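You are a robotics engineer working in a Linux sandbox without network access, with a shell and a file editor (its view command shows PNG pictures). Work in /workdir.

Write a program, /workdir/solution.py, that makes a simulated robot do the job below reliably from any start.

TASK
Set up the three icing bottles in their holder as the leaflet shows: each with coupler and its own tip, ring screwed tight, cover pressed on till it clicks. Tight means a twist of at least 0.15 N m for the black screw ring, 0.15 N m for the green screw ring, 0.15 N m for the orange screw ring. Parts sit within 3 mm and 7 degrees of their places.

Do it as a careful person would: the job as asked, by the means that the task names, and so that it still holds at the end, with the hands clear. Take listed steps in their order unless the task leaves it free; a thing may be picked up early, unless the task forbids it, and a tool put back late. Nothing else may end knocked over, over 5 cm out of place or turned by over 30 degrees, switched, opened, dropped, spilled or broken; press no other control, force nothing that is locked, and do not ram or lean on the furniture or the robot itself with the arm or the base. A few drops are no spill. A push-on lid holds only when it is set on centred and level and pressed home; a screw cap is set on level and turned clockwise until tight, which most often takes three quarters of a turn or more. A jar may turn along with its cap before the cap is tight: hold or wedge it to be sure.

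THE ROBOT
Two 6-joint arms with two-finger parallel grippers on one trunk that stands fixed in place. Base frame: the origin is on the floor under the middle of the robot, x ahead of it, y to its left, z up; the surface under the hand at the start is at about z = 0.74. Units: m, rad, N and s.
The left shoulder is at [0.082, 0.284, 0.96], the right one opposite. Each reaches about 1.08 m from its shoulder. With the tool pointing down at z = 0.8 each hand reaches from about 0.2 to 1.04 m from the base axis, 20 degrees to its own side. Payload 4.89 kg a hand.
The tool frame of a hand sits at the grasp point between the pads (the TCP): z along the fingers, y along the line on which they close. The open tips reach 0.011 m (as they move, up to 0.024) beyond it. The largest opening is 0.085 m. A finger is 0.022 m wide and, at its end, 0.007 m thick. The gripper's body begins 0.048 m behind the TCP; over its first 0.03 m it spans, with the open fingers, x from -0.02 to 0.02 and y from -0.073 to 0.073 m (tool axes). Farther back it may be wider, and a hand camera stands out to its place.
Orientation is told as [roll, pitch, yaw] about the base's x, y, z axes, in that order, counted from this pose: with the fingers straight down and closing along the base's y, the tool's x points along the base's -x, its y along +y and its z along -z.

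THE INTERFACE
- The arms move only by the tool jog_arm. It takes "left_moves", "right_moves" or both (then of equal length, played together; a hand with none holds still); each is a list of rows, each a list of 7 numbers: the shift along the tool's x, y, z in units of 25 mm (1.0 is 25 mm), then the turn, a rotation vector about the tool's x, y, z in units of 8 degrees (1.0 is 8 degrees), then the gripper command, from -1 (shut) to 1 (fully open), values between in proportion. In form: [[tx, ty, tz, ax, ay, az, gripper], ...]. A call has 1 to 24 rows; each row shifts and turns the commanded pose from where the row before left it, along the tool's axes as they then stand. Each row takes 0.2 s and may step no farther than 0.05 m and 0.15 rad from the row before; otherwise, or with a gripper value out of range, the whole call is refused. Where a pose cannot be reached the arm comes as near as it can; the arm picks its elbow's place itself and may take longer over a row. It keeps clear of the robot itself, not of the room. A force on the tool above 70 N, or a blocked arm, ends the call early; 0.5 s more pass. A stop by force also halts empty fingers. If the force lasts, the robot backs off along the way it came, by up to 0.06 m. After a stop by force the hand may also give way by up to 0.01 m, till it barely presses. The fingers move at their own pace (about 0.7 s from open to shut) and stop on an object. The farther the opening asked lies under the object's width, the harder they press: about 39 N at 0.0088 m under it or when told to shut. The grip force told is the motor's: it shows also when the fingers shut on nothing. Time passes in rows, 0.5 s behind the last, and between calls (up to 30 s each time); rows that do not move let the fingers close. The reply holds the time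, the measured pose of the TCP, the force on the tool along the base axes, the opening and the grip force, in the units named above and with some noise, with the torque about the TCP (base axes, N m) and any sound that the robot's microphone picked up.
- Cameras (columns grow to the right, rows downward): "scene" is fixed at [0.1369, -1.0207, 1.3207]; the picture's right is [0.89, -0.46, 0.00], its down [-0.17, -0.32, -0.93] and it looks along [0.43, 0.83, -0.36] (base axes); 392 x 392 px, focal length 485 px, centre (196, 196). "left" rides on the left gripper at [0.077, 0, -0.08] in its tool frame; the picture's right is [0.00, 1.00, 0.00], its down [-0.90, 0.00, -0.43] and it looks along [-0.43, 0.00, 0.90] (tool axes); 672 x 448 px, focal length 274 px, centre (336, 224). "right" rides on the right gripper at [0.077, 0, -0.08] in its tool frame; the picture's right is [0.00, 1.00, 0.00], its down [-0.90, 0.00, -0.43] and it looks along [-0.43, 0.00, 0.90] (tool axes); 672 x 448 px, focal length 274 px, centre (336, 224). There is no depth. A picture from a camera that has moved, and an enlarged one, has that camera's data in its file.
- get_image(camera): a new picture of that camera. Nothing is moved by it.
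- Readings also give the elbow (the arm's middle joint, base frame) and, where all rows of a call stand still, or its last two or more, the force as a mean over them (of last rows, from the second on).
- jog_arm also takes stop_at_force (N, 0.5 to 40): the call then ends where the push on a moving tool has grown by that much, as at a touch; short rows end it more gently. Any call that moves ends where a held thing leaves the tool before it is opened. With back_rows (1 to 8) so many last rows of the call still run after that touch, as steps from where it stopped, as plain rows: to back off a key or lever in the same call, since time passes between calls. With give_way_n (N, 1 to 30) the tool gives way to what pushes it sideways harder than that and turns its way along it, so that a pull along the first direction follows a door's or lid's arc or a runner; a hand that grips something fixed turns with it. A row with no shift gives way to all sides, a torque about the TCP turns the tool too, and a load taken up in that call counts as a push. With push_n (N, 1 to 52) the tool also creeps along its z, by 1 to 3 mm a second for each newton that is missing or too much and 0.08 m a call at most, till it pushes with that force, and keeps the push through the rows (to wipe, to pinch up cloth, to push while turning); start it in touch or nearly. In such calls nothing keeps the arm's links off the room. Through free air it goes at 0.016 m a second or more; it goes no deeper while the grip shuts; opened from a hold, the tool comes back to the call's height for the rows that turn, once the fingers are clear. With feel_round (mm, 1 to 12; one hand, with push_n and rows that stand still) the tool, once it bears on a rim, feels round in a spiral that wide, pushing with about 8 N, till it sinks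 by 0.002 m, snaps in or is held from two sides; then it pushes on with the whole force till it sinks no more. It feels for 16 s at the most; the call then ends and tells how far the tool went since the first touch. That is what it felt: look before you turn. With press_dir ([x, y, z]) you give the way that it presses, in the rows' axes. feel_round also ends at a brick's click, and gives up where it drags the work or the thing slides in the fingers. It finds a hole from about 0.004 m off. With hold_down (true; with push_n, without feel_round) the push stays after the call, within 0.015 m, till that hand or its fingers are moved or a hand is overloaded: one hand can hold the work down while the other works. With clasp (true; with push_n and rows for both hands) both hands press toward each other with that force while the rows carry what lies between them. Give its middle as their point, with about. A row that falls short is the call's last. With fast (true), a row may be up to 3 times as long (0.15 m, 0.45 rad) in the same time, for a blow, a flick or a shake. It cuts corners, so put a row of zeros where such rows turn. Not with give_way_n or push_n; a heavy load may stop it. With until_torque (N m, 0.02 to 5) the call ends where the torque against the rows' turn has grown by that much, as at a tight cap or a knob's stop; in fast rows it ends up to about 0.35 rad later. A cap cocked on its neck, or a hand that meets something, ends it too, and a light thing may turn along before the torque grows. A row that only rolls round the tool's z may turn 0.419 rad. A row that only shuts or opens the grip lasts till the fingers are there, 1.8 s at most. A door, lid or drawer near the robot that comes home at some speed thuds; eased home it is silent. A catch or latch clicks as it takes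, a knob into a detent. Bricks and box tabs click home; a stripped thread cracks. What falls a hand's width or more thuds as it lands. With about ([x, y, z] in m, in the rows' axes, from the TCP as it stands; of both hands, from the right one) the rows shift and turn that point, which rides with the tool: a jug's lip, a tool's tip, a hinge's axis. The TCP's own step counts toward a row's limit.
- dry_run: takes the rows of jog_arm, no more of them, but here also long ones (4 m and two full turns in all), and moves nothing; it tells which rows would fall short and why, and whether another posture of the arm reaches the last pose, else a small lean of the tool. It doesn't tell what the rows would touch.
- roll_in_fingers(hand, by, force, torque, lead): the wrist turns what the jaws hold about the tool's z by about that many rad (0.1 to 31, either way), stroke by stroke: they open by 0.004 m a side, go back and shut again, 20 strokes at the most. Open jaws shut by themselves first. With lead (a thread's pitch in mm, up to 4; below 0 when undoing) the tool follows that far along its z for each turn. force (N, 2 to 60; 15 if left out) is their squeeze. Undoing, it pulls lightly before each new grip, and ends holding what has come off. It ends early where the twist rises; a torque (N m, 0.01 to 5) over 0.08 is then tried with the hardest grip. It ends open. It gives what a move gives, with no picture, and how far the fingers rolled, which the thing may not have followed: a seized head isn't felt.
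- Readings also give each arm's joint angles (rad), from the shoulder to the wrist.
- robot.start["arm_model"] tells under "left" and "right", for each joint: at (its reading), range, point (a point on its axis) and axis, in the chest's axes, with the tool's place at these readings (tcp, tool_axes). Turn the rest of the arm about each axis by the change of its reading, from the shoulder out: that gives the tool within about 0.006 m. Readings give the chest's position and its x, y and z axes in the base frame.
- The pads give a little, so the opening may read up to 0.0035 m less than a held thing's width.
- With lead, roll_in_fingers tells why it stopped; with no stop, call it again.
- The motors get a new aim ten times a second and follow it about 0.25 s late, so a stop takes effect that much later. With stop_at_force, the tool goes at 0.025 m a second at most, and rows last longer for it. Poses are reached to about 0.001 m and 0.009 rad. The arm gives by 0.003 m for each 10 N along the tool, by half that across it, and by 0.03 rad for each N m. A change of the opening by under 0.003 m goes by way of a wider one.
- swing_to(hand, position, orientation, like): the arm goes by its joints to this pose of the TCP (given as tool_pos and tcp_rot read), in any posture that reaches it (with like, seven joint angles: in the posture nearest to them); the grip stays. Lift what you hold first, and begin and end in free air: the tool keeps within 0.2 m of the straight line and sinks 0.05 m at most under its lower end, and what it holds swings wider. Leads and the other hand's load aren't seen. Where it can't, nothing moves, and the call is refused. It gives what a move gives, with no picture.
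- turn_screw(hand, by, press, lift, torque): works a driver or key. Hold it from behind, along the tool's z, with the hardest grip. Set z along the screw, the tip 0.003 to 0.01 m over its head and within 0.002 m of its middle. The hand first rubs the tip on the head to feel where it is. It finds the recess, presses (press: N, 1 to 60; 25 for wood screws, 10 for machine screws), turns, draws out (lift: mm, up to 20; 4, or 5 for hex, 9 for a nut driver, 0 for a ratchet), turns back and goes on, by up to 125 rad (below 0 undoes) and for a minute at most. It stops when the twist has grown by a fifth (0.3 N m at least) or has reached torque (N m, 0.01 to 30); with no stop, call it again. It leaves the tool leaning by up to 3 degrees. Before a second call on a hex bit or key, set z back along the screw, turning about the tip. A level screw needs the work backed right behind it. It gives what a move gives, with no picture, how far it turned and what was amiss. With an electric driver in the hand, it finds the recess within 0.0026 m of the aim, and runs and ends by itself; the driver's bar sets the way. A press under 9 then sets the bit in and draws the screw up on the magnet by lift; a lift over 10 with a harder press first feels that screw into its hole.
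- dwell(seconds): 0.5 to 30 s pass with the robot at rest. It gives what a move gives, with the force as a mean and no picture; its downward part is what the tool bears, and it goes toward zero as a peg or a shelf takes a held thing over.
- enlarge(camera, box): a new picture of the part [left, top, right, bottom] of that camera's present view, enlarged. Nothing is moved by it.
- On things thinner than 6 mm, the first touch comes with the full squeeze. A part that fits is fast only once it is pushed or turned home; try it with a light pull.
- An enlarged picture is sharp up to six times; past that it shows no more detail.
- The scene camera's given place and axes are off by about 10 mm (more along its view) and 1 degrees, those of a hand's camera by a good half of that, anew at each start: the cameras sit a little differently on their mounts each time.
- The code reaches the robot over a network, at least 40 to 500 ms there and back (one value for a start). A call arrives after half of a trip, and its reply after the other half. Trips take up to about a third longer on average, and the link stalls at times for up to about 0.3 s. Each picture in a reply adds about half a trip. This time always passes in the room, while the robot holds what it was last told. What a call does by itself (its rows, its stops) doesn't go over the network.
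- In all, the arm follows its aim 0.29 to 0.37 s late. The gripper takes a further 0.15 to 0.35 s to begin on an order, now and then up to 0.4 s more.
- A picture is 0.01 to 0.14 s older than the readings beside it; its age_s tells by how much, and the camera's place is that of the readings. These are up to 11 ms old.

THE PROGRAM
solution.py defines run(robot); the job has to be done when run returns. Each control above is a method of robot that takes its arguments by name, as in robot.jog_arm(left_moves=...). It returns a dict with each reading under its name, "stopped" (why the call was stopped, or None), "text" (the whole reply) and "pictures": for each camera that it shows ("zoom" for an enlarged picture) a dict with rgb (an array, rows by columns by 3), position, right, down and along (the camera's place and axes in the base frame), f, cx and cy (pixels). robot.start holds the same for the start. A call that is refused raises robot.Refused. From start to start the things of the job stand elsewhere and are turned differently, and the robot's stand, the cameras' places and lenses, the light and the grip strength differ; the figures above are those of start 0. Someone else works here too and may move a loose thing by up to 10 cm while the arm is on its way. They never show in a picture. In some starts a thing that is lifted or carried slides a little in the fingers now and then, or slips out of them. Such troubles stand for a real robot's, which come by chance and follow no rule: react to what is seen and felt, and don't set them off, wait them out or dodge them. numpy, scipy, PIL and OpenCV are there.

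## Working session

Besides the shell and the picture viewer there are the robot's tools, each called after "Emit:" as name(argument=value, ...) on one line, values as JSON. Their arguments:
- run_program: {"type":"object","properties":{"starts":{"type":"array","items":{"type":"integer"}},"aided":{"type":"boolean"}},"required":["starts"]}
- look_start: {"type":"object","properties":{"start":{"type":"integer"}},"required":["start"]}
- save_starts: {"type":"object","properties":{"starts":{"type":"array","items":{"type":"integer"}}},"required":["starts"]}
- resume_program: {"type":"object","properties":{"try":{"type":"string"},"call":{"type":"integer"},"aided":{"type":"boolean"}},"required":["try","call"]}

Start 0 reads:
time_s: 0.0
left_tool_pos: [0.5002, 0.3541, 1.0749]
left_tcp_rot: [0.0, 0.0, 0.0]
left_force: [0.1, -0.1, -0.2]
left_moment: [0.02, 0.01, 0.01]
left_opening: 0.0851
left_gripper_force: 0.1
left_joint angles: [-0.157, -0.147, 0.0, 1.88, 1.733, 1.571, -0.157]
left_elbow: [-0.0003, 0.4026, 1.3788]
right_tool_pos: [0.5542, -0.084, 1.0605]
right_tcp_rot: [0.0, 0.0, 0.0]
right_force: [-0.9, -0.2, 0.0]
right_moment: [-0.03, 0.01, -0.03]
right_opening: 0.0852
right_gripper_force: 0.0
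right_joint angles: [0.372, 0.23, 0.0, 1.524, 1.754, 1.571, 0.37]
right_elbow: [0.1476, -0.379, 1.3727]
chest position: [0.0001, 0.0, 0.9599]
chest axes: [[1.0, 0.0, 0.0], [0.0, 1.0, 0.0], [0.0, 0.0, 1.0]]
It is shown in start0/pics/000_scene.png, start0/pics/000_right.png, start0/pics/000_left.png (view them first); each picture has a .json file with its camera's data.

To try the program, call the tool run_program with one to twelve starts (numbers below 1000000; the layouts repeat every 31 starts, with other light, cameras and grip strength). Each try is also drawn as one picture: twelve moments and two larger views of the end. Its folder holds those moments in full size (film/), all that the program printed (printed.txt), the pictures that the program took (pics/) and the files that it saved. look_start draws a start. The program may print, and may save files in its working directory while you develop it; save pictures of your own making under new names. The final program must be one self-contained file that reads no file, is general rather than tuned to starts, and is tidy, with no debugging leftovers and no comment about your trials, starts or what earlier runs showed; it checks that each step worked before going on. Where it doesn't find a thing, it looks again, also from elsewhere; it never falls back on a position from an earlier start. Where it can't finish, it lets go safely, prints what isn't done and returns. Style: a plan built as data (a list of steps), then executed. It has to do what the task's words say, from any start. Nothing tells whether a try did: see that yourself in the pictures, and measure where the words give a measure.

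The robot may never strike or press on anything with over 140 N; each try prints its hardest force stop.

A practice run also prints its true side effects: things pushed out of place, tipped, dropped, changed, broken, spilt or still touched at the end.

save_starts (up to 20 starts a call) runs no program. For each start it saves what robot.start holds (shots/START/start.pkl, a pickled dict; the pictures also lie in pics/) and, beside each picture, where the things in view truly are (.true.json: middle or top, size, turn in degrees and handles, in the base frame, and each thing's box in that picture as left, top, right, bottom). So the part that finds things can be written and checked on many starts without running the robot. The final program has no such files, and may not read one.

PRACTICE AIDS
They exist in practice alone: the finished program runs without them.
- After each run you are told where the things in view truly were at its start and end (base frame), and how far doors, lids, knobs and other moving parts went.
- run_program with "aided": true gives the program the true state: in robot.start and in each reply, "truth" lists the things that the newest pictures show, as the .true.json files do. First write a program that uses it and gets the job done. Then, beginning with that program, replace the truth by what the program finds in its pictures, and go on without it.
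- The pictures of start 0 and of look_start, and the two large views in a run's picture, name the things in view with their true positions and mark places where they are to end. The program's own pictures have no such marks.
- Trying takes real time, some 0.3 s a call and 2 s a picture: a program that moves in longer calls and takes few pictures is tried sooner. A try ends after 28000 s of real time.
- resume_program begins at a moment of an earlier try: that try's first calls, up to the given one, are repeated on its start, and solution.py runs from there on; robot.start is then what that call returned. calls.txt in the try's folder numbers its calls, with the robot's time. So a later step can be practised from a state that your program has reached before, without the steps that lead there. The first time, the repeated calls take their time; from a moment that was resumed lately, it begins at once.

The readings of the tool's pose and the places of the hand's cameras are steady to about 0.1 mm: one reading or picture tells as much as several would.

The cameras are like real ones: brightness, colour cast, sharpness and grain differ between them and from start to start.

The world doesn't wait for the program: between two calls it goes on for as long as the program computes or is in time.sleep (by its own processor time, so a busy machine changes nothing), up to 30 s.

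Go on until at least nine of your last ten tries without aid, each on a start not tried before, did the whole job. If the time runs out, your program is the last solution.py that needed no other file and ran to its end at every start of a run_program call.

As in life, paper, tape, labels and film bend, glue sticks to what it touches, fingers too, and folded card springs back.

```bash
cd /workdir; ls -laR . | head -50; cat start0/pics/*.json; nproc; python3 -V
```

```text
.:
total 16
drwxr-xr-x  4 agent agent 4096 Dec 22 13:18 .
drwxr-xr-x 22 root  root  4096 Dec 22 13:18 ..
drwxr-xr-x  2 agent agent 4096 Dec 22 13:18 pics
drwxr-xr-x  3 agent agent 4096 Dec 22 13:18 start0

./pics:
total 8
drwxr-xr-x 2 agent agent 4096 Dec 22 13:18 .
drwxr-xr-x 4 agent agent 4096 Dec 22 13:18 ..

./start0:
total 12
drwxr-xr-x 3 agent agent 4096 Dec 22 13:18 .
drwxr-xr-x 4 agent agent 4096 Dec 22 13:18 ..
drwxr-xr-x 2 agent agent 4096 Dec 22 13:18 pics

./start0/pics:
total 984
drwxr-xr-x 2 agent agent   4096 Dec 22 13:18 .
drwxr-xr-x 3 agent agent   4096 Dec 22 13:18 ..
-rw-r--r-- 1 agent agent    197 Jan  1  1970 000_left.json
-rw-r--r-- 1 agent agent 369534 Jan  1  1970 000_left.png
-rw-r--r-- 1 agent agent    196 Jan  1  1970 000_right.json
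-rw-r--r-- 1 agent agent 379564 Jan  1  1970 000_right.png
-rw-r--r-- 1 agent agent    198 Jan  1  1970 000_scene.json
-rw-r--r-- 1 agent agent 229755 Jan  1  1970 000_scene.png
{"position": [0.4238, 0.3535, 1.1549], "right": [0.0009, 1.0, -0.0005], "down": [0.9032, -0.0005, 0.4292], "along": [0.4292, -0.0007, -0.9032], "f": 274.2, "cx": 336.0, "cy": 224.0, "age_s": 0.105}{"position": [0.4779, -0.0844, 1.1397], "right": [0.0006, 1.0, -0.0004], "down": [0.903, -0.0004, 0.4296], "along": [0.4296, -0.0005, -0.903], "f": 274.2, "cx": 336.0, "cy": 224.0, "age_s": 0.101}{"position": [0.1369, -1.0207, 1.3207], "right": [0.886, -0.4637, 0.0], "down": [-0.1661, -0.3174, -0.9336], "along": [0.4329, 0.8272, -0.3583], "f": 485.3, "cx": 196.0, "cy": 196.0, "age_s": 0.103}2
Python 3.13.15
```

View /workdir/start0/pics/000_scene.png

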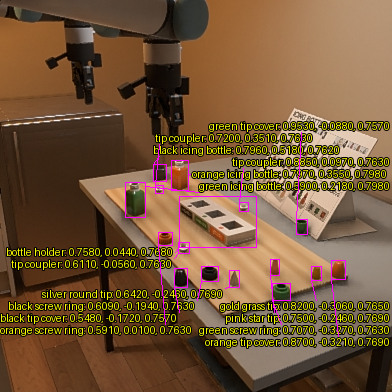

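View /workdir/start0/pics/000_right.png

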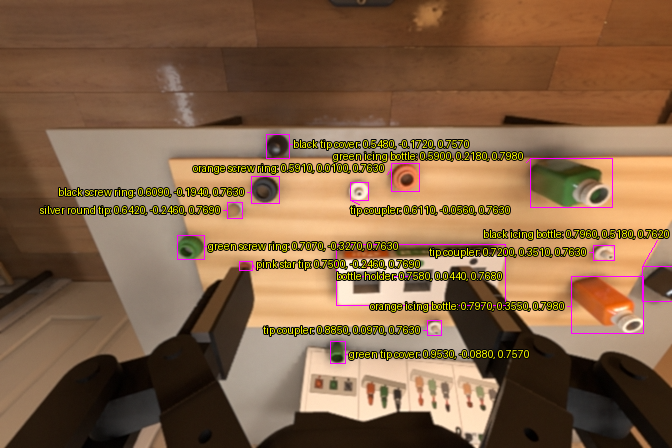

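View /workdir/start0/pics/000_left.png

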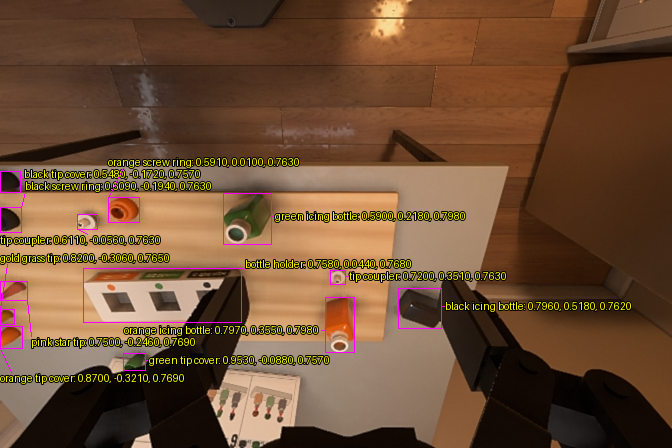

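Emit:
save_starts(starts=[0,1,2,3,4,5,6,7,8,9,10,11,12,13,14,15,16,17,18,19])

```text
shots/0: start.pkl, pics/000_scene.true.json, pics/000_right.true.json, pics/000_left.true.json
shots/1: start.pkl, pics/000_scene.true.json, pics/000_right.true.json, pics/000_left.true.json
shots/2: start.pkl, pics/000_scene.true.json, pics/000_right.true.json, pics/000_left.true.json
shots/3: start.pkl, pics/000_scene.true.json, pics/000_right.true.json, pics/000_left.true.json
shots/4: start.pkl, pics/000_scene.true.json, pics/000_right.true.json, pics/000_left.true.json
shots/5: start.pkl, pics/000_scene.true.json, pics/000_right.true.json, pics/000_left.true.json
shots/6: start.pkl, pics/000_scene.true.json, pics/000_right.true.json, pics/000_left.true.json
shots/7: start.pkl, pics/000_scene.true.json, pics/000_right.true.json, pics/000_left.true.json
shots/8: start.pkl, pics/000_scene.true.json, pics/000_right.true.json, pics/000_left.true.json
shots/9: start.pkl, pics/000_scene.true.json, pics/000_right.true.json, pics/000_left.true.json
shots/10: start.pkl, pics/000_scene.true.json, pics/000_right.true.json, pics/000_left.true.json
shots/11: start.pkl, pics/000_scene.true.json, pics/000_right.true.json, pics/000_left.true.json
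shots/12: start.pkl, pics/000_scene.true.json, pics/000_right.true.json, pics/000_left.true.json
shots/13: start.pkl, pics/000_scene.true.json, pics/000_right.true.json, pics/000_left.true.json
shots/14: start.pkl, pics/000_scene.true.json, pics/000_right.true.json, pics/000_left.true.json
shots/15: start.pkl, pics/000_scene.true.json, pics/000_right.true.json, pics/000_left.true.json
shots/16: start.pkl, pics/000_scene.true.json, pics/000_right.true.json, pics/000_left.true.json
shots/17: start.pkl, pics/000_scene.true.json, pics/000_right.true.json, pics/000_left.true.json
shots/18: start.pkl, pics/000_scene.true.json, pics/000_right.true.json, pics/000_left.true.json
shots/19: start.pkl, pics/000_scene.true.json, pics/000_right.true.json, pics/000_left.true.json
```

Emit:
save_starts(starts=[20,21,22,23,24,25,26,27,28,29,30])

```text
shots/20: start.pkl, pics/000_scene.true.json, pics/000_right.true.json, pics/000_left.true.json
shots/21: start.pkl, pics/000_scene.true.json, pics/000_right.true.json, pics/000_left.true.json
shots/22: start.pkl, pics/000_scene.true.json, pics/000_right.true.json, pics/000_left.true.json
shots/23: start.pkl, pics/000_scene.true.json, pics/000_right.true.json, pics/000_left.true.json
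shots/24: start.pkl, pics/000_scene.true.json, pics/000_right.true.json, pics/000_left.true.json
shots/25: start.pkl, pics/000_scene.true.json, pics/000_right.true.json, pics/000_left.true.json
shots/26: start.pkl, pics/000_scene.true.json, pics/000_right.true.json, pics/000_left.true.json
shots/27: start.pkl, pics/000_scene.true.json, pics/000_right.true.json, pics/000_left.true.json
shots/28: start.pkl, pics/000_scene.true.json, pics/000_right.true.json, pics/000_left.true.json
shots/29: start.pkl, pics/000_scene.true.json, pics/000_right.true.json, pics/000_left.true.json
shots/30: start.pkl, pics/000_scene.true.json, pics/000_right.true.json, pics/000_left.true.json
```

```bash
cd /workdir; ls shots/0/pics; cat shots/0/pics/000_scene.true.json; python3 -c "
import pickle
s=pickle.load(open('shots/0/start.pkl','rb'))
for k,v in s.items():
    if k!='pictures': print(k,':',v)
    else:
        for c,p in v.items(): print(c,{a:(b if a!='rgb' else b.shape) for a,b in p.items()})
"; pip list 2>/dev/null; free -g
```

```text
000_left.json
000_left.png
000_left.true.json
000_right.json
000_right.png
000_right.true.json
000_scene.json
000_scene.png
000_scene.true.json
{"time_s": 0.0, "things": [{"name": "bottle holder", "centre": [0.758, 0.044, 0.768], "size": [0.264, 0.09, 0.032], "yaw": -88.0, "tilt": 0, "foot_top_z": [0.752, 0.784], "box": [179, 196, 256, 247]}, {"name": "black icing bottle", "centre": [0.796, 0.518, 0.762], "size": [0.044, 0.044, 0.092], "yaw": -114.0, "tilt": 90, "foot_top_z": [0.74, 0.784], "box": [153, 164, 166, 181]}, {"name": "tip coupler", "centre": [0.611, -0.056, 0.763], "size": [0.027, 0.027, 0.023], "yaw": 37.0, "tilt": 0, "foot_top_z": [0.752, 0.775], "box": [178, 242, 189, 253]}, {"name": "silver round tip", "centre": [0.642, -0.246, 0.769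], "size": [0.022, 0.022, 0.034], "yaw": 180.0, "tilt": 0, "foot_top_z": [0.752, 0.786], "box": [229, 270, 239, 287]}, {"name": "green icing bottle", "centre": [0.59, 0.218, 0.798], "size": [0.044, 0.044, 0.092], "yaw": 17.0, "tilt": 0, "foot_top_z": [0.752, 0.844], "box": [125, 182, 145, 217]}, {"name": "tip coupler", "centre": [0.72, 0.351, 0.763], "size": [0.027, 0.027, 0.023], "yaw": 85.0, "tilt": 0, "foot_top_z": [0.752, 0.775], "box": [155, 185, 163, 193]}, {"name": "gold grass tip", "centre": [0.82, -0.306, 0.765], "size": [0.022, 0.022, 0.026], "yaw": -97.0, "tilt": 0, "foot_top_z": [0.752, 0.778], "box": [311, 266, 321, 280]}, {"name": "orange icing bottle", "centre": [0.797, 0.355, 0.798], "size": [0.044, 0.044, 0.092], "yaw": 110.0, "tilt": 0, "foot_top_z": [0.752, 0.844], "box": [171, 160, 188, 190]}, {"name": "tip coupler", "centre": [0.885, 0.097, 0.763], "size": [0.027, 0.027, 0.023], "yaw": -179.0, "tilt": 0, "foot_top_z": [0.752, 0.775], "box": [239, 202, 248, 211]}, {"name": "pink star tip", "centre": [0.75, -0.246, 0.769], "size": [0.022, 0.022, 0.034], "yaw": -21.0, "tilt": 0, "foot_top_z": [0.752, 0.786], "box": [270, 259, 279, 275]}, {"name": "black screw ring", "centre": [0.609, -0.194, 0.763], "size": [0.037, 0.037, 0.022], "yaw": 157.0, "tilt": 0, "foot_top_z": [0.752, 0.774], "box": [201, 266, 218, 281]}, {"name": "black tip cover", "centre": [0.548, -0.172, 0.757], "size": [0.031, 0.031, 0.035], "yaw": 45.0, "tilt": 0, "foot_top_z": [0.74, 0.775], "box": [174, 268, 187, 287]}, {"name": "green screw ring", "centre": [0.707, -0.327, 0.763], "size": [0.037, 0.037, 0.022], "yaw": -161.0, "tilt": 0, "foot_top_z": [0.752, 0.774], "box": [272, 283, 290, 300]}, {"name": "green tip cover", "centre": [0.953, -0.088, 0.757], "size": [0.031, 0.031, 0.035],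 "yaw": -14.0, "tilt": 180, "foot_top_z": [0.74, 0.775], "box": [296, 219, 307, 234]}, {"name": "orange screw ring", "centre": [0.591, 0.01, 0.763], "size": [0.037, 0.037, 0.022], "yaw": 61.0, "tilt": 0, "foot_top_z": [0.752, 0.774], "box": [158, 232, 172, 245]}, {"name": "orange tip cover", "centre": [0.87, -0.321, 0.769], "size": [0.031, 0.031, 0.035], "yaw": 119.0, "tilt": 0, "foot_top_z": [0.752, 0.787], "box": [331, 260, 345, 279]}]}stopped : None
text : time_s: 0.0
left_tool_pos: [0.5002, 0.3541, 1.0749]
left_tcp_rot: [0.0, 0.0, 0.0]
left_force: [0.1, -0.1, -0.2]
left_moment: [0.02, 0.01, 0.01]
left_opening: 0.0851
left_gripper_force: 0.1
left_joint angles: [-0.157, -0.147, 0.0, 1.88, 1.733, 1.571, -0.157]
left_elbow: [-0.0003, 0.4026, 1.3788]
right_tool_pos: [0.5542, -0.084, 1.0605]
right_tcp_rot: [0.0, 0.0, 0.0]
right_force: [-0.9, -0.2, 0.0]
right_moment: [-0.03, 0.01, -0.03]
right_opening: 0.0852
right_gripper_force: 0.0
right_joint angles: [0.372, 0.23, 0.0, 1.524, 1.754, 1.571, 0.37]
right_elbow: [0.1476, -0.379, 1.3727]
chest position: [0.0001, 0.0, 0.9599]
chest axes: [[1.0, 0.0, 0.0], [0.0, 1.0, 0.0], [0.0, 0.0, 1.0]]
time_s : 0.0
left_tool_pos : [0.5002, 0.3541, 1.0749]
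left_tcp_rot : [0.0, 0.0, 0.0]
left_force : [0.1, -0.1, -0.2]
left_moment : [0.02, 0.01, 0.01]
left_opening : 0.0851
left_gripper_force : 0.1
left_joint angles : [-0.157, -0.147, 0.0, 1.88, 1.733, 1.571, -0.157]
left_elbow : [-0.0003, 0.4026, 1.3788]
right_tool_pos : [0.5542, -0.084, 1.0605]
right_tcp_rot : [0.0, 0.0, 0.0]
right_force : [-0.9, -0.2, 0.0]
right_moment : [-0.03, 0.01, -0.03]
right_opening : 0.0852
right_gripper_force : 0.0
right_joint angles : [0.372, 0.23, 0.0, 1.524, 1.754, 1.571, 0.37]
right_elbow : [0.1476, -0.379, 1.3727]
chest position : [0.0001, 0.0, 0.9599]
chest axes : [[1.0, 0.0, 0.0], [0.0, 1.0, 0.0], [0.0, 0.0, 1.0]]
scene {'position': array([ 0.1369, -1.0207,  1.3207]), 'right': array([ 0.886 , -0.4637,  0.    ]), 'down': array([-0.1661, -0.3174, -0.9336]), 'along': array([ 0.4329,  0.8272, -0.3583]), 'f': 485.3, 'cx': 196.0, 'cy': 196.0, 'age_s': 0.103, 'rgb': (392, 392, 3)}
right {'position': array([ 0.4779, -0.0844,  1.1397]), 'right': array([ 6.e-04,  1.e+00, -4.e-04]), 'down': array([ 9.030e-01, -4.000e-04,  4.296e-01]), 'along': array([ 4.296e-01, -5.000e-04, -9.030e-01]), 'f': 274.2, 'cx': 336.0, 'cy': 224.0, 'age_s': 0.101, 'rgb': (448, 672, 3)}
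left {'position': array([0.4238, 0.3535, 1.1549]), 'right': array([ 9.e-04,  1.e+00, -5.e-04]), 'down': array([ 9.032e-01, -5.000e-04,  4.292e-01]), 'along': array([ 4.292e-01, -7.000e-04, -9.032e-01]), 'f': 274.2, 'cx': 336.0, 'cy': 224.0, 'age_s': 0.105, 'rgb': (448, 672, 3)}
arm_model : {'left': {'at': [-0.15708, -0.14678, 0.0, 1.88024, 1.73346, 1.5708, -0.15708], 'range': [[-2.96706, 2.96706], [-1.65806, 1.95477], [0.0, 0.0], [0.03491, 2.86234], [-1.15192, 4.76475], [-2.96706, 2.96706], [-3.05433, 3.05433]], 'point': [[0.06, 0.42, 0.0], [0.0816, 0.2837, 0.0], [0.0816, 0.2837, 0.0], [-0.0003, 0.4034, 0.4204], [0.3818, 0.4639, 0.3569], [0.4016, 0.3384, 0.3569], [0.5004, 0.3541, 0.2569]], 'axis': [[0.0, 0.0, -1.0], [-0.1564, 0.9877, 0.0], [0.0, 0.0, 0.0], [-0.1564, 0.9877, 0.0], [0.1564, -0.9877, 0.0], [0.9877, 0.1564, -0.0001], [0.0001, 0.0001, 1.0]], 'slides': [False, False, False, False, False, False, False], 'tcp': [0.5004, 0.3541, 0.1149], 'tool_axes': [[-1.0, 0.0, 0.0001], [0.0, 1.0, -0.0001], [-0.0001, -0.0001, -1.0]]}, 'right': {'at': [0.37088, 0.23003, 0.0, 1.52402, 1.7544, 1.57097, 0.37071], 'range': [[-2.96706, 2.96706], [-1.65806, 1.95477], [0.0, 0.0], [0.03491, 2.86234], [-1.15192, 4.76475], [-2.96706, 2.96706], [-3.05433, 3.05433]], 'point': [[0.06, -0.42, 0.0], [0.01, -0.2914, 0.0], [0.01, -0.2914, 0.0], [0.1478, -0.3784, 0.4138], [0.507, -0.2387, 0.3424], [0.461, -0.1203, 0.3424], [0.5542, -0.084, 0.2424]], 'axis': [[0.0, 0.0, 1.0], [-0.3625, 0.932, 0.0], [0.0, 0.0, 0.0], [-0.3625, 0.932, 0.0], [0.3625, -0.932, 0.0], [-0.932, -0.3625, -0.0003], [0.0004, 0.0, -1.0]], 'slides': [False, False, False, False, False, False, False], 'tcp': [0.5542, -0.084, 0.1004], 'tool_axes': [[-1.0, -0.0001, -0.0004], [-0.0001, 1.0, 0.0], [0.0004, 0.0, -1.0]]}}
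               total        used        free      shared  buff/cache   available
Mem:               3           0           3           0           0           3
Swap:              0           0           0
```

```bash
cd /workdir; cat > tr.py <<'E'
import json,glob
def truth(s):
    out=[]
    for c in ['scene','left','right']:
        for t in json.load(open(f'shots/{s}/pics/000_{c}.true.json'))['things']:
            if not any(o['name']==t['name'] and o['centre']==t['centre'] for o in out): out.append(t)
    return out
if __name__=='__main__':
  for s in range(31):
    T=truth(s)
    print('==',s,len(T))
    for t in T:
        if t['tilt'] or 'holder' in t['name']: print('  ',t['name'],t['centre'],t['size'],t['yaw'],t['tilt'],t['foot_top_z'])
  import collections
  D=collections.defaultdict(list)
  for s in range(31):
    for t in truth(s): D[t['name']].append(t)
  import numpy as np
  for n,l in D.items():
    c=np.array([t['centre'] for t in l]); print(n,len(l),c.min(0),c.max(0),set(tuple(t['size']) for t in l),collections.Counter(t['tilt'] for t in l), set(k for t in l for k in t))
E
python3 tr.py; python3 -c "
import cv2,scipy,numpy,PIL;print(cv2.__version__,scipy.__version__,numpy.__version__)
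import pkgutil;print([m.name for m in pkgutil.iter_modules() if 'site-packages' in str(m.module_finder)])"; which gcc g++ cc
```

```text
== 0 16
   bottle holder [0.758, 0.044, 0.768] [0.264, 0.09, 0.032] -88.0 0 [0.752, 0.784]
   black icing bottle [0.796, 0.518, 0.762] [0.044, 0.044, 0.092] -114.0 90 [0.74, 0.784]
   green tip cover [0.953, -0.088, 0.757] [0.031, 0.031, 0.035] -14.0 180 [0.74, 0.775]
== 1 16
   bottle holder [0.627, -0.18, 0.768] [0.264, 0.09, 0.032] -177.0 0 [0.752, 0.784]
   tip coupler [0.587, 0.31, 0.753] [0.027, 0.027, 0.023] -108.0 12 [0.738, 0.768]
   tip coupler [0.808, -0.062, 0.753] [0.027, 0.027, 0.023] -98.0 62 [0.734, 0.773]
   black screw ring [0.808, -0.217, 0.758] [0.037, 0.037, 0.022] 12.0 26 [0.738, 0.777]
== 2 16
   bottle holder [0.889, 0.021, 0.768] [0.264, 0.09, 0.032] -105.0 0 [0.752, 0.784]
   tip coupler [0.986, 0.32, 0.75] [0.027, 0.027, 0.023] 78.0 125 [0.731, 0.77]
   green screw ring [0.605, 0.015, 0.759] [0.037, 0.037, 0.022] -14.0 31 [0.738, 0.78]
   green tip cover [0.769, -0.418, 0.753] [0.031, 0.031, 0.035] 40.0 107 [0.73, 0.777]
== 3 16
   bottle holder [0.629, -0.075, 0.768] [0.264, 0.09, 0.032] -93.0 0 [0.752, 0.784]
   silver round tip [0.394, -0.308, 0.747] [0.022, 0.022, 0.034] 86.0 108 [0.728, 0.765]
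   pink star tip [0.558, -0.415, 0.747] [0.022, 0.022, 0.034] 158.0 101 [0.731, 0.764]
== 4 16
   bottle holder [0.73, 0.008, 0.768] [0.264, 0.09, 0.032] -90.0 0 [0.752, 0.784]
   green icing bottle [0.863, 0.481, 0.762] [0.044, 0.044, 0.092] 116.0 90 [0.74, 0.784]
   orange screw ring [0.603, -0.394, 0.758] [0.037, 0.037, 0.022] 82.0 27 [0.739, 0.777]
== 5 16
   bottle holder [0.579, 0.016, 0.768] [0.264, 0.09, 0.032] -177.0 0 [0.752, 0.784]
   green icing bottle [0.759, 0.509, 0.762] [0.044, 0.044, 0.092] -112.0 90 [0.74, 0.784]
== 6 16
   bottle holder [0.461, 0.09, 0.768] [0.264, 0.09, 0.032] -104.0 0 [0.752, 0.784]
   black screw ring [0.445, -0.343, 0.759] [0.037, 0.037, 0.022] 107.0 30 [0.738, 0.779]
== 7 16
   bottle holder [0.663, 0.04, 0.768] [0.264, 0.09, 0.032] 61.0 0 [0.752, 0.784]
   orange icing bottle [0.932, 0.363, 0.762] [0.044, 0.044, 0.092] 107.0 90 [0.74, 0.784]
== 8 16
   bottle holder [0.68, 0.108, 0.768] [0.264, 0.09, 0.032] -90.0 0 [0.752, 0.784]
   tip coupler [0.62, 0.512, 0.753] [0.027, 0.027, 0.023] -175.0 62 [0.734, 0.773]
   pink star tip [0.661, -0.306, 0.747] [0.022, 0.022, 0.034] -10.0 101 [0.731, 0.764]
   green screw ring [0.505, 0.146, 0.759] [0.037, 0.037, 0.022] 27.0 30 [0.737, 0.781]
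== 9 16
   bottle holder [0.736, -0.075, 0.768] [0.264, 0.09, 0.032] -178.0 0 [0.752, 0.784]
   black tip cover [0.91, -0.322, 0.757] [0.031, 0.031, 0.035] -48.0 180 [0.74, 0.775]
   green screw ring [0.5, -0.278, 0.757] [0.037, 0.037, 0.022] -54.0 23 [0.737, 0.778]
== 10 16
   bottle holder [0.691, 0.083, 0.768] [0.264, 0.09, 0.032] 98.0 0 [0.752, 0.784]
   orange icing bottle [0.715, 0.364, 0.762] [0.044, 0.044, 0.092] -162.0 90 [0.74, 0.784]
   green screw ring [0.907, -0.277, 0.758] [0.037, 0.037, 0.022] 49.0 27 [0.736, 0.78]
   orange tip cover [0.979, -0.36, 0.753] [0.031, 0.031, 0.035] -76.0 107 [0.728, 0.779]
== 11 16
   bottle holder [0.681, -0.081, 0.768] [0.264, 0.09, 0.032] -90.0 0 [0.752, 0.784]
   black screw ring [0.501, -0.321, 0.758] [0.037, 0.037, 0.022] -1.0 25 [0.74, 0.776]
   green screw ring [0.505, -0.247, 0.759] [0.037, 0.037, 0.022] -94.0 31 [0.739, 0.779]
== 12 16
   bottle holder [0.651, -0.036, 0.768] [0.264, 0.09, 0.032] 9.0 0 [0.752, 0.784]
   black icing bottle [0.877, 0.191, 0.762] [0.044, 0.044, 0.092] -107.0 90 [0.74, 0.784]
   gold grass tip [0.818, -0.254, 0.748] [0.022, 0.022, 0.026] 95.0 99 [0.732, 0.764]
   green screw ring [0.586, -0.347, 0.758] [0.037, 0.037, 0.022] 82.0 24 [0.739, 0.776]
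   green tip cover [0.672, -0.421, 0.754] [0.031, 0.031, 0.035] 155.0 108 [0.728, 0.78]
== 13 16
   bottle holder [0.71, 0.067, 0.768] [0.264, 0.09, 0.032] -117.0 0 [0.752, 0.784]
   black tip cover [0.6, -0.407, 0.754] [0.031, 0.031, 0.035] -42.0 108 [0.731, 0.777]
   green screw ring [0.857, -0.229, 0.758] [0.037, 0.037, 0.022] -30.0 26 [0.737, 0.779]
== 14 16
   bottle holder [0.609, -0.032, 0.768] [0.264, 0.09, 0.032] 105.0 0 [0.752, 0.784]
   black icing bottle [0.74, 0.408, 0.762] [0.044, 0.044, 0.092] 90.0 90 [0.74, 0.784]
   tip coupler [0.909, 0.24, 0.753] [0.027, 0.027, 0.023] 30.0 62 [0.734, 0.773]
   tip coupler [0.551, 0.269, 0.753] [0.027, 0.027, 0.023] 156.0 62 [0.734, 0.773]
== 15 16
   bottle holder [0.633, 0.024, 0.768] [0.264, 0.09, 0.032] -84.0 0 [0.752, 0.784]
   green icing bottle [0.684, 0.493, 0.762] [0.044, 0.044, 0.092] 141.0 90 [0.74, 0.784]
   gold grass tip [0.854, -0.398, 0.748] [0.022, 0.022, 0.026] 29.0 99 [0.732, 0.764]
== 16 16
   bottle holder [0.695, 0.15, 0.768] [0.264, 0.09, 0.032] -17.0 0 [0.752, 0.784]
   tip coupler [0.522, 0.556, 0.75] [0.027, 0.027, 0.023] -83.0 125 [0.733, 0.768]
   black screw ring [0.804, -0.13, 0.759] [0.037, 0.037, 0.022] -76.0 34 [0.737, 0.781]
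== 17 16
   bottle holder [0.756, 0.054, 0.768] [0.264, 0.09, 0.032] -90.0 0 [0.752, 0.784]
   black icing bottle [0.938, 0.182, 0.777] [0.044, 0.044, 0.092] -104.0 66 [0.739, 0.816]
== 18 16
   bottle holder [0.538, 0.054, 0.768] [0.264, 0.09, 0.032] -88.0 0 [0.752, 0.784]
   black icing bottle [0.701, 0.524, 0.762] [0.044, 0.044, 0.092] 3.0 90 [0.74, 0.784]
   green icing bottle [0.849, 0.147, 0.762] [0.044, 0.044, 0.092] 102.0 90 [0.74, 0.784]
   green screw ring [0.76, -0.344, 0.758] [0.037, 0.037, 0.022] -73.0 27 [0.738, 0.778]
== 19 16
   bottle holder [0.625, -0.134, 0.768] [0.264, 0.09, 0.032] -82.0 0 [0.752, 0.784]
   black screw ring [0.536, -0.395, 0.758] [0.037, 0.037, 0.022] -82.0 25 [0.739, 0.777]
   green screw ring [0.808, -0.042, 0.758] [0.037, 0.037, 0.022] -84.0 26 [0.739, 0.777]
== 20 16
   bottle holder [0.68, -0.092, 0.768] [0.264, 0.09, 0.032] -90.0 0 [0.752, 0.784]
   green screw ring [0.86, -0.316, 0.757] [0.037, 0.037, 0.022] 51.0 24 [0.737, 0.778]
== 21 16
   bottle holder [0.64, 0.083, 0.768] [0.264, 0.09, 0.032] 178.0 0 [0.752, 0.784]
   black screw ring [0.405, -0.182, 0.759] [0.037, 0.037, 0.022] -127.0 31 [0.736, 0.782]
== 22 16
   bottle holder [0.575, 0.123, 0.768] [0.264, 0.09, 0.032] -134.0 0 [0.752, 0.784]
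   silver round tip [0.847, -0.191, 0.747] [0.022, 0.022, 0.034] -120.0 109 [0.728, 0.765]
   black screw ring [0.451, -0.136, 0.758] [0.037, 0.037, 0.022] -160.0 25 [0.738, 0.778]
   orange tip cover [0.6, -0.347, 0.757] [0.031, 0.031, 0.035] 11.0 180 [0.74, 0.775]
== 23 16
   bottle holder [0.671, -0.087, 0.768] [0.264, 0.09, 0.032] -176.0 0 [0.752, 0.784]
   black icing bottle [0.871, 0.21, 0.762] [0.044, 0.044, 0.092] -165.0 90 [0.74, 0.784]
   green icing bottle [0.868, 0.069, 0.762] [0.044, 0.044, 0.092] 2.0 90 [0.74, 0.784]
   green tip cover [0.63, -0.57, 0.753] [0.031, 0.031, 0.035] -49.0 107 [0.73, 0.777]
== 24 16
   bottle holder [0.78, 0.058, 0.768] [0.264, 0.09, 0.032] -90.0 0 [0.752, 0.784]
   green icing bottle [0.662, 0.532, 0.767] [0.044, 0.044, 0.092] -179.0 90 [0.736, 0.798]
   green screw ring [0.602, 0.015, 0.758] [0.037, 0.037, 0.022] -125.0 25 [0.737, 0.779]
== 25 16
   bottle holder [0.807, 0.124, 0.768] [0.264, 0.09, 0.032] -87.0 0 [0.752, 0.784]
   silver round tip [0.628, -0.469, 0.747] [0.022, 0.022, 0.034] 93.0 108 [0.728, 0.765]
   black screw ring [0.906, -0.372, 0.758] [0.037, 0.037, 0.022] -168.0 29 [0.738, 0.779]
== 26 16
   bottle holder [0.63, -0.092, 0.768] [0.264, 0.09, 0.032] -90.0 0 [0.752, 0.784]
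   tip coupler [0.807, -0.069, 0.753] [0.027, 0.027, 0.023] -102.0 12 [0.738, 0.768]
   black tip cover [0.878, -0.371, 0.754] [0.031, 0.031, 0.035] -74.0 108 [0.728, 0.78]
== 27 16
   bottle holder [0.58, 0.118, 0.768] [0.264, 0.09, 0.032] 177.0 0 [0.752, 0.784]
   tip coupler [0.516, 0.36, 0.753] [0.027, 0.027, 0.023] 147.0 12 [0.738, 0.768]
   orange screw ring [0.805, -0.22, 0.759] [0.037, 0.037, 0.022] -56.0 30 [0.736, 0.781]
== 28 16
   bottle holder [0.652, 0.031, 0.768] [0.264, 0.09, 0.032] 88.0 0 [0.752, 0.784]
   black icing bottle [0.872, 0.424, 0.762] [0.044, 0.044, 0.092] -171.0 90 [0.74, 0.784]
   pink star tip [0.709, -0.383, 0.747] [0.022, 0.022, 0.034] 107.0 101 [0.731, 0.764]
   orange screw ring [0.452, -0.168, 0.758] [0.037, 0.037, 0.022] 60.0 25 [0.737, 0.779]
== 29 16
   bottle holder [0.666, -0.062, 0.768] [0.264, 0.09, 0.032] -90.0 0 [0.752, 0.784]
== 30 16
   bottle holder [0.742, -0.002, 0.768] [0.264, 0.09, 0.032] -94.0 0 [0.752, 0.784]
   green icing bottle [1.034, 0.296, 0.762] [0.044, 0.044, 0.092] 24.0 90 [0.74, 0.784]
   black screw ring [0.606, -0.304, 0.759] [0.037, 0.037, 0.022] -16.0 33 [0.738, 0.78]
   green screw ring [0.605, -0.15, 0.759] [0.037, 0.037, 0.022] 161.0 32 [0.737, 0.781]
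   orange screw ring [0.957, -0.157, 0.758] [0.037, 0.037, 0.022] -76.0 28 [0.738, 0.779]
bottle holder 31 [ 0.461 -0.18   0.768] [0.889 0.15  0.768] {(0.264, 0.09, 0.032)} Counter({0: 31}) {'size', 'centre', 'yaw', 'tilt', 'foot_top_z', 'box', 'name'}
black icing bottle 31 [0.501 0.055 0.762] [0.938 0.524 0.798] {(0.044, 0.044, 0.092)} Counter({0: 24, 90: 6, 66: 1}) {'size', 'centre', 'yaw', 'tilt', 'foot_top_z', 'box', 'name'}
tip coupler 93 [ 0.439 -0.174  0.75 ] [0.986 0.556 0.763] {(0.027, 0.027, 0.023)} Counter({0: 84, 62: 4, 12: 3, 125: 2}) {'size', 'centre', 'yaw', 'tilt', 'foot_top_z', 'box', 'name'}
silver round tip 31 [ 0.394 -0.476  0.747] [0.906 0.149 0.769] {(0.022, 0.022, 0.034)} Counter({0: 28, 108: 2, 109: 1}) {'size', 'centre', 'yaw', 'tilt', 'foot_top_z', 'box', 'name'}
green icing bottle 31 [ 0.442 -0.039  0.762] [1.034 0.532 0.798] {(0.044, 0.044, 0.092)} Counter({0: 24, 90: 7}) {'size', 'centre', 'yaw', 'tilt', 'foot_top_z', 'box', 'name'}
gold grass tip 31 [ 0.431 -0.476  0.748] [0.854 0.123 0.765] {(0.022, 0.022, 0.026)} Counter({0: 29, 99: 2}) {'size', 'centre', 'yaw', 'tilt', 'foot_top_z', 'box', 'name'}
orange icing bottle 31 [ 0.419 -0.031  0.762] [0.944 0.446 0.798] {(0.044, 0.044, 0.092)} Counter({0: 29, 90: 2}) {'size', 'centre', 'yaw', 'tilt', 'foot_top_z', 'box', 'name'}
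pink star tip 31 [ 0.44  -0.453  0.747] [0.92  0.167 0.769] {(0.022, 0.022, 0.034)} Counter({0: 28, 101: 3}) {'size', 'centre', 'yaw', 'tilt', 'foot_top_z', 'box', 'name'}
black screw ring 31 [ 0.405 -0.429  0.751] [0.906 0.078 0.763] {(0.037, 0.037, 0.022)} Counter({0: 22, 25: 3, 26: 1, 30: 1, 34: 1, 31: 1, 29: 1, 33: 1}) {'size', 'centre', 'yaw', 'tilt', 'foot_top_z', 'box', 'name'}
black tip cover 31 [ 0.445 -0.471  0.754] [ 0.914 -0.079  0.769] {(0.031, 0.031, 0.035)} Counter({0: 28, 108: 2, 180: 1}) {'size', 'centre', 'yaw', 'tilt', 'foot_top_z', 'box', 'name'}
green screw ring 31 [ 0.432 -0.426  0.757] [0.907 0.16  0.763] {(0.037, 0.037, 0.022)} Counter({0: 19, 31: 2, 27: 2, 24: 2, 26: 2, 30: 1, 23: 1, 25: 1, 32: 1}) {'size', 'centre', 'yaw', 'tilt', 'foot_top_z', 'box', 'name'}
green tip cover 31 [ 0.475 -0.57   0.753] [ 0.953 -0.01   0.769] {(0.031, 0.031, 0.035)} Counter({0: 27, 107: 2, 180: 1, 108: 1}) {'size', 'centre', 'yaw', 'tilt', 'foot_top_z', 'box', 'name'}
orange screw ring 31 [ 0.452 -0.427  0.751] [0.957 0.036 0.763] {(0.037, 0.037, 0.022)} Counter({0: 27, 27: 1, 30: 1, 25: 1, 28: 1}) {'size', 'centre', 'yaw', 'tilt', 'foot_top_z', 'box', 'name'}
orange tip cover 31 [ 0.469 -0.504  0.753] [0.979 0.039 0.769] {(0.031, 0.031, 0.035)} Counter({0: 29, 107: 1, 180: 1}) {'size', 'centre', 'yaw', 'tilt', 'foot_top_z', 'box', 'name'}
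4.12.0 1.16.1 2.3.5
['OpenGL', 'PIL', 'absl', 'etils', 'fsspec', 'glfw', 'importlib_resources', 'mujoco', 'numpy', 'scipy', 'typing_extensions', 'zipp']which: no gcc in (/usr/local/sbin:/usr/local/bin:/usr/sbin:/usr/bin:/sbin:/bin)
which: no g++ in (/usr/local/sbin:/usr/local/bin:/usr/sbin:/usr/bin:/sbin:/bin)
which: no cc in (/usr/local/sbin:/usr/local/bin:/usr/sbin:/usr/bin:/sbin:/bin)
```

```bash
cd /workdir; cat > mont.py <<'E'
import sys,cv2,numpy as np
def mont(files,out,cols,size=None):
    ims=[cv2.imread(f) if isinstance(f,str) else f for f in files]
    if size: ims=[cv2.resize(i,size,interpolation=cv2.INTER_AREA if size[0]<i.shape[1] else cv2.INTER_CUBIC) for i in ims]
    h=max(i.shape[0] for i in ims);w=max(i.shape[1] for i in ims)
    rows=-(-len(ims)//cols)
    M=np.zeros((rows*h,cols*w,3),np.uint8)
    for k,i in enumerate(ims): M[k//cols*h:k//cols*h+i.shape[0],k%cols*w:k%cols*w+i.shape[1]]=i
    cv2.imwrite(out,M)
if __name__=='__main__':
    sz=None
    a=sys.argv[1:]
    if 'x' in a[2] and '.' not in a[2]: sz=tuple(map(int,a.pop(2).split('x')))
    mont(a[2:],a[0],int(a[1]),sz)
E
mkdir -p v; python3 mont.py v/a.png 4 $(for i in 1 2 3 5 7 10 12 16 22 23 28 30; do echo shots/$i/pics/000_scene.png; done)
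```

```text
(no output)
```

View /workdir/v/a.png

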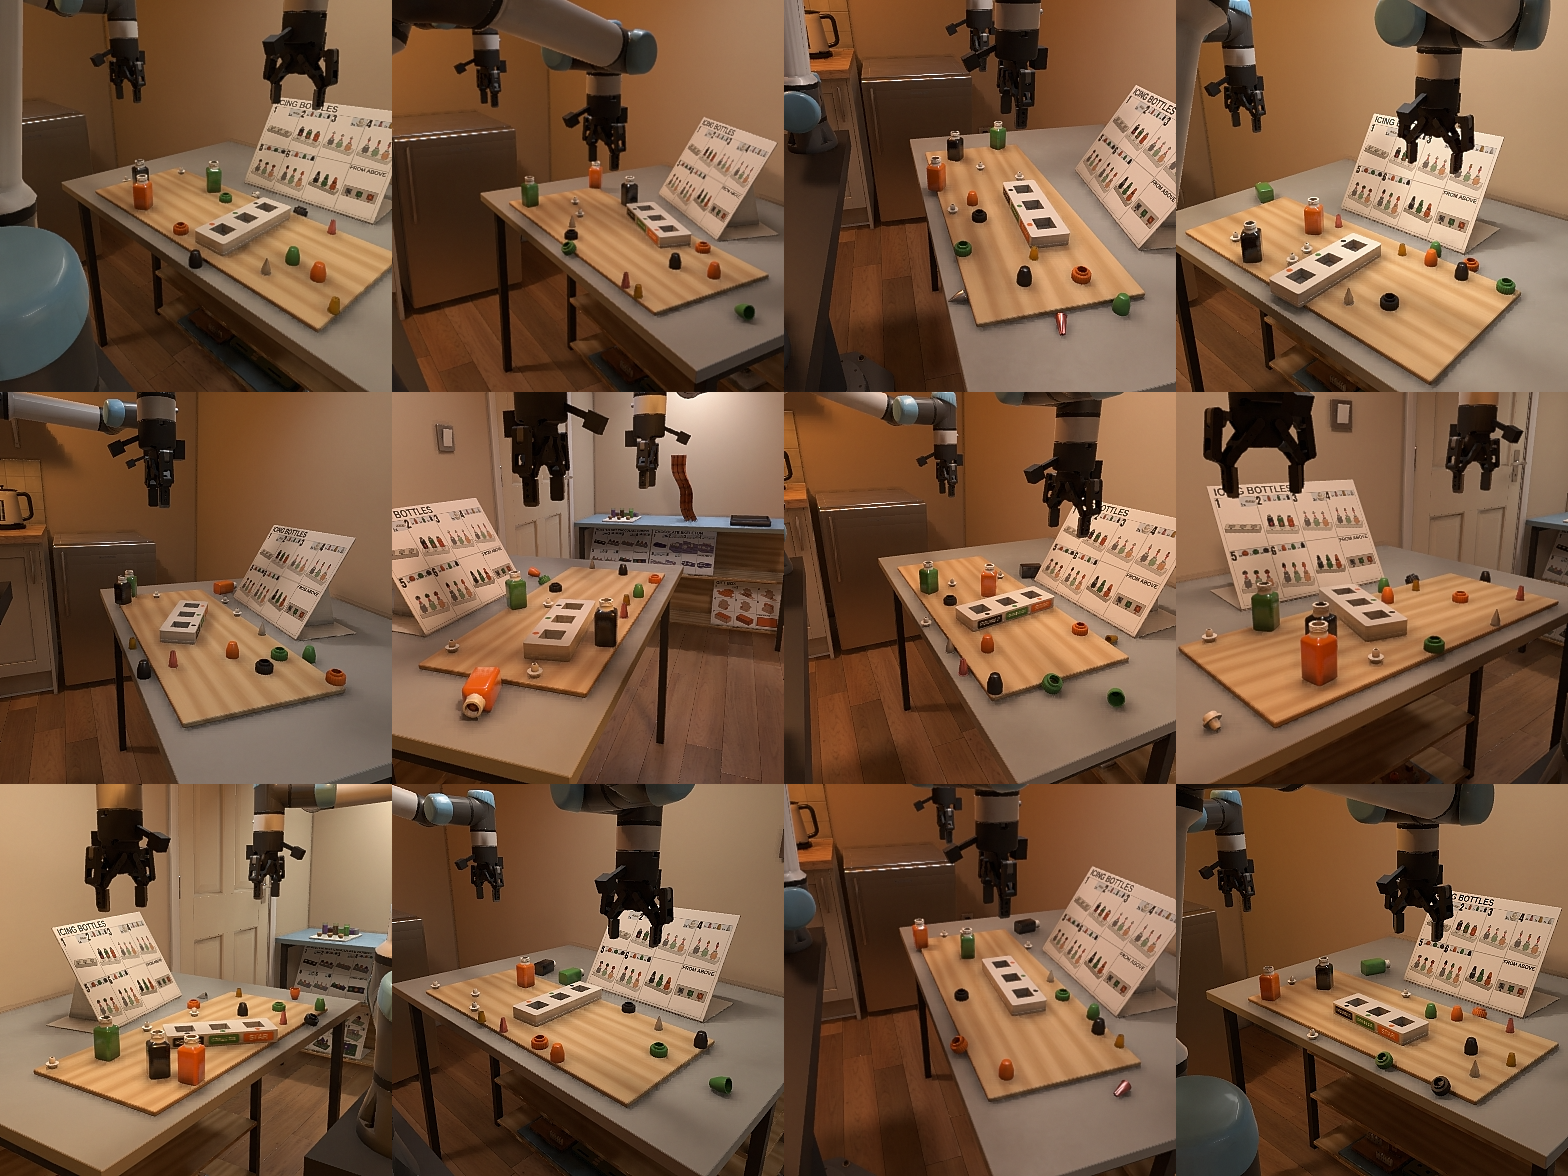

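```bash
cd /workdir; cat > base0.py <<'E'
import numpy as np, cv2, pickle, time
from scipy.spatial.transform import Rotation as Rot
R0=np.diag([-1.,1.,-1.])
def rpy(r=0,p=0,y=0): return Rot.from_euler('xyz',[r,p,y]).as_matrix()@R0
class B:
    def __init__(s,robot):
        s.r=robot; s.last=robot.start; s.g={'left':1.,'right':1.}
    def pose(s,h): return np.array(s.last[h+'_tool_pos']), rpy(*s.last[h+'_tcp_rot'])
    def rows(s,h,p,R,step=0.045,ang=0.14):
        p0,Ra=s.pose(h); rv=Rot.from_matrix(Ra.T@R).as_rotvec()
        n=int(max(1,np.ceil(np.linalg.norm(p-p0)/step),np.ceil(np.linalg.norm(rv)/ang)))
        out=[]
        for i in range(n):
            Ri=Ra@Rot.from_rotvec(rv*i/n).as_matrix()
            out.append(list(Ri.T@(p-p0)/n/0.025)+list(np.degrees(rv/n)/8)+[s.g[h]])
        return out
    def move(s,h,p,R=None,step=0.045,**k):
        R=s.pose(h)[1] if R is None else R
        rows=s.rows(h,np.array(p,float),R,step)
        for i in range(0,len(rows),24):
            s.jog(h,rows[i:i+24],**k)
            if s.last['stopped']: break
        return s.last
    def jog(s,h,rows,**k):
        s.last=s.r.jog_arm(**{h+'_moves':[[float(x) for x in r] for r in rows]},**k)
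        return s.last
    def grip(s,h,w):
        s.g[h]=w/0.085*2-1
        return s.jog(h,[[0]*6+[s.g[h]]])
def save(n,p):
    cv2.imwrite(n+'.png',p['rgb'][...,::-1]); pickle.dump(p,open(n+'.pkl','wb'))
E
cat base0.py > solution.py; cat >> solution.py <<'E'
def run(robot):
    b=B(robot)
    t=time.time()
    r=b.move('right',[0.88,0.06,1.0],rpy(0,-0.6,0))
    print(r['text'],list(r.keys()),list(r['pictures'].keys()),time.time()-t)
    t=time.time()
    r=robot.get_image(camera='right'); print(r['text'],list(r.keys()),time.time()-t)
    save('leaf',r['pictures']['right'])
    for i,box in enumerate([[168,60,336,200],[336,60,504,200],[168,180,336,320],[336,180,504,320]]):
        t=time.time()
        r=robot.enlarge(camera='right',box=box); p=r['pictures']['zoom'];print(r['text'],{k:(v if k!='rgb' else v.shape) for k,v in p.items()},time.time()-t)
        save('z%d'%i,p)
E
```

```text
(no output)
```

Emit:
run_program(starts=[0], aided=true)

```text
start 0: the program ran to its end; ended at 4 s after 6 calls; force stops 0; side effects: none; picture: runs/003_start0/film.png
truly, at the start (base frame, m): bottle holder middle [0.758, 0.044, 0.768], turned -88.0 degrees; black icing bottle middle [0.796, 0.518, 0.762], turned -114.0 degrees; tip coupler middle [0.611, -0.056, 0.763], turned 37.0 degrees; silver round tip middle [0.642, -0.246, 0.769], turned 180.0 degrees; green icing bottle middle [0.59, 0.218, 0.798], turned 17.0 degrees; tip coupler middle [0.72, 0.351, 0.763], turned 85.0 degrees; gold grass tip middle [0.82, -0.306, 0.765], turned -97.0 degrees; orange icing bottle middle [0.797, 0.355, 0.798], turned 110.0 degrees; tip coupler middle [0.885, 0.097, 0.763], turned -179.0 degrees; pink star tip middle [0.75, -0.246, 0.769], turned -21.0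 degrees; black screw ring middle [0.609, -0.194, 0.763], turned 157.0 degrees; black tip cover middle [0.548, -0.172, 0.757], turned 45.0 degrees; green screw ring middle [0.707, -0.327, 0.763], turned -161.0 degrees; green tip cover middle [0.953, -0.088, 0.757], turned -14.0 degrees; orange screw ring middle [0.591, 0.01, 0.763], turned 61.0 degrees; orange tip cover middle [0.87, -0.321, 0.769], turned 119.0 degrees
truly, at the end (base frame, m): bottle holder middle [0.758, 0.044, 0.768], turned -88.0 degrees; black icing bottle middle [0.796, 0.518, 0.762], turned -114.0 degrees; tip coupler middle [0.611, -0.056, 0.763], turned 37.0 degrees; silver round tip middle [0.642, -0.246, 0.769], turned 180.0 degrees; green icing bottle middle [0.59, 0.218, 0.798], turned 17.0 degrees; tip coupler middle [0.72, 0.351, 0.763], turned 85.0 degrees; gold grass tip middle [0.82, -0.306, 0.765], turned -97.0 degrees; orange icing bottle middle [0.797, 0.355, 0.798], turned 110.0 degrees; tip coupler middle [0.885, 0.097, 0.763], turned -179.0 degrees; pink star tip middle [0.75, -0.246, 0.769], turned -21.0 degrees; black screw ring middle [0.609, -0.194, 0.763], turned 157.0 degrees; black tip cover middle [0.548, -0.172, 0.757], turned 45.0 degrees; green screw ring middle [0.707, -0.327, 0.763], turned -161.0 degrees; green tip cover middle [0.953, -0.088, 0.757], turned -14.0 degrees; orange screw ring middle [0.591, 0.01, 0.763], turned 61.0 degrees; orange tip cover middle [0.87, -0.321, 0.769], turned 119.0 degrees
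[-0.7, 0.2, -0.2]
left_moment: [0.0, 0.01, -0.02]
left_opening: 0.0851
left_gripper_force: 0.0
left_joint angles: [-0.157, -0.147, 0.0, 1.88, 1.733, 1.571, -0.157]
left_elbow: [-0.0003, 0.4026, 1.3788]
right_tool_pos: [0.8788, 0.0581, 0.9988]
right_tcp_rot: [0.002, -0.598, 0.0]
right_force: [0.3, 0.2, 0.4]
right_moment: [0.0, 0.02, 0.0]
right_opening: 0.0852
right_gripper_force: 0.0
right_joint angles: [0.449, 0.963, 0.0, 0.752, 2.265, 1.817, 0.379]
right_elbow: [0.3717, -0.2633, 1.205]
right joints allow a turn about the tool's z of: [2.618, -3.316]
chest position: [0.0003, 0.0001, 0.9599]
chest axes: [[1.0, 0.0001, -0.0002], [-0.0001, 1.0, -0.0001], [0.0002, 0.0001, 1.0]] ['stopped', 'text', 'time_s', 'left_tool_pos', 'left_tcp_rot', 'left_force', 'left_moment', 'left_opening', 'left_gripper_force', 'left_joint angles', 'left_elbow', 'right_tool_pos', 'right_tcp_rot', 'right_force', 'right_moment', 'right_opening', 'right_gripper_force', 'right_joint angles', 'right_elbow', "right joints allow a turn about the tool's z of", 'chest position', 'chest axes', 'truth', 'pictures'] [] 1.0988357067108154
taken ['stopped', 'text', 'taken', 'truth', 'pictures'] 0.5142362117767334
3.20 times; it has an f, cx and cy of its own {'position': array([0.7699, 0.0579, 1.021 ]), 'right': array([1.0e-04, 1.0e+00, 1.6e-03]), 'down': array([ 0.5009, -0.0014,  0.8655]), 'along': array([ 8.655e-01,  8.000e-04, -5.009e-01]), 'f': 877.4, 'cx': 604.8, 'cy': 524.8, 'age_s': 0.131, 'rgb': (448, 672, 3)} 0.4837977886199951
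3.20 times; it has an f, cx and cy of its own {'position': array([0.7698, 0.0578, 1.0209]), 'right': array([-0.    ,  1.    ,  0.0015]), 'down': array([ 0.5008, -0.0013,  0.8656]), 'along': array([ 0.8656,  0.0009, -0.5008]), 'f': 877.4, 'cx': 67.2, 'cy': 524.8, 'age_s': 0.13, 'rgb': (448, 672, 3)} 0.46384453773498535
3.20 times; it has an f, cx and cy of its own {'position': array([0.7699, 0.0578, 1.0208]), 'right': array([-1.0e-04,  1.0e+00,  1.4e-03]), 'down': array([ 0.5009, -0.0012,  0.8655]), 'along': array([ 0.8655,  0.0009, -0.5009]), 'f': 877.4, 'cx': 604.8, 'cy': 140.8, 'age_s': 0.109, 'rgb': (448, 672, 3)} 0.44458889961242676
3.20 times; it has an f, cx and cy of its own {'position': array([0.7699, 0.0578, 1.0207]), 'right': array([-1.0e-04,  1.0e+00,  1.4e-03]), 'down': array([ 0.501 , -0.0012,  0.8654]), 'along': array([ 8.654e-01,  8.000e-04, -5.010e-01]), 'f': 877.4, 'cx': 67.2, 'cy': 140.8, 'age_s': 0.108, 'rgb': (448, 672, 3)} 0.44774365425109863
```

```bash
cd /workdir; ls -R runs/003_start0; cat runs/003_start0/calls.txt; head -12 runs/003_start0/printed.txt; cd runs/003_start0; python3 -c "
import cv2
i=cv2.imread('leaf.png');cv2.imwrite('/workdir/v/a.png',cv2.resize(i[::-1,::-1],None,fx=2,fy=2,interpolation=cv2.INTER_CUBIC))"
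```

```text
runs/003_start0:
calls.txt
film
film.png
leaf.pkl
leaf.png
pics
printed.txt
solution.py
z0.pkl
z0.png
z1.pkl
z1.png
z2.pkl
z2.png
z3.pkl
z3.png

runs/003_start0/film:
00_0s.png
01_0s.png
02_0s.png
03_0s.png
04_0s.png
05_0s.png
06_4s.png
07_4s.png
08_4s.png
09_4s.png
10_4s.png
11_4s.png

runs/003_start0/pics:
000_left.json
000_left.png
000_right.json
000_right.png
000_scene.json
000_scene.png
002_right.json
002_right.png
003_zoom.json
003_zoom.png
004_zoom.json
004_zoom.png
005_zoom.json
005_zoom.png
006_zoom.json
006_zoom.png
1 2.6 s jog_arm
2 2.7 s get_image
3 2.9 s enlarge
4 3.1 s enlarge
5 3.3 s enlarge
6 3.5 s enlarge
time_s: 2.6
left_tool_pos: [0.5003, 0.3544, 1.0748]
left_tcp_rot: [0.0, 0.0, 0.0]
left_force: [-0.7, 0.2, -0.2]
left_moment: [0.0, 0.01, -0.02]
left_opening: 0.0851
left_gripper_force: 0.0
left_joint angles: [-0.157, -0.147, 0.0, 1.88, 1.733, 1.571, -0.157]
left_elbow: [-0.0003, 0.4026, 1.3788]
right_tool_pos: [0.8788, 0.0581, 0.9988]
right_tcp_rot: [0.002, -0.598, 0.0]
right_force: [0.3, 0.2, 0.4]
```

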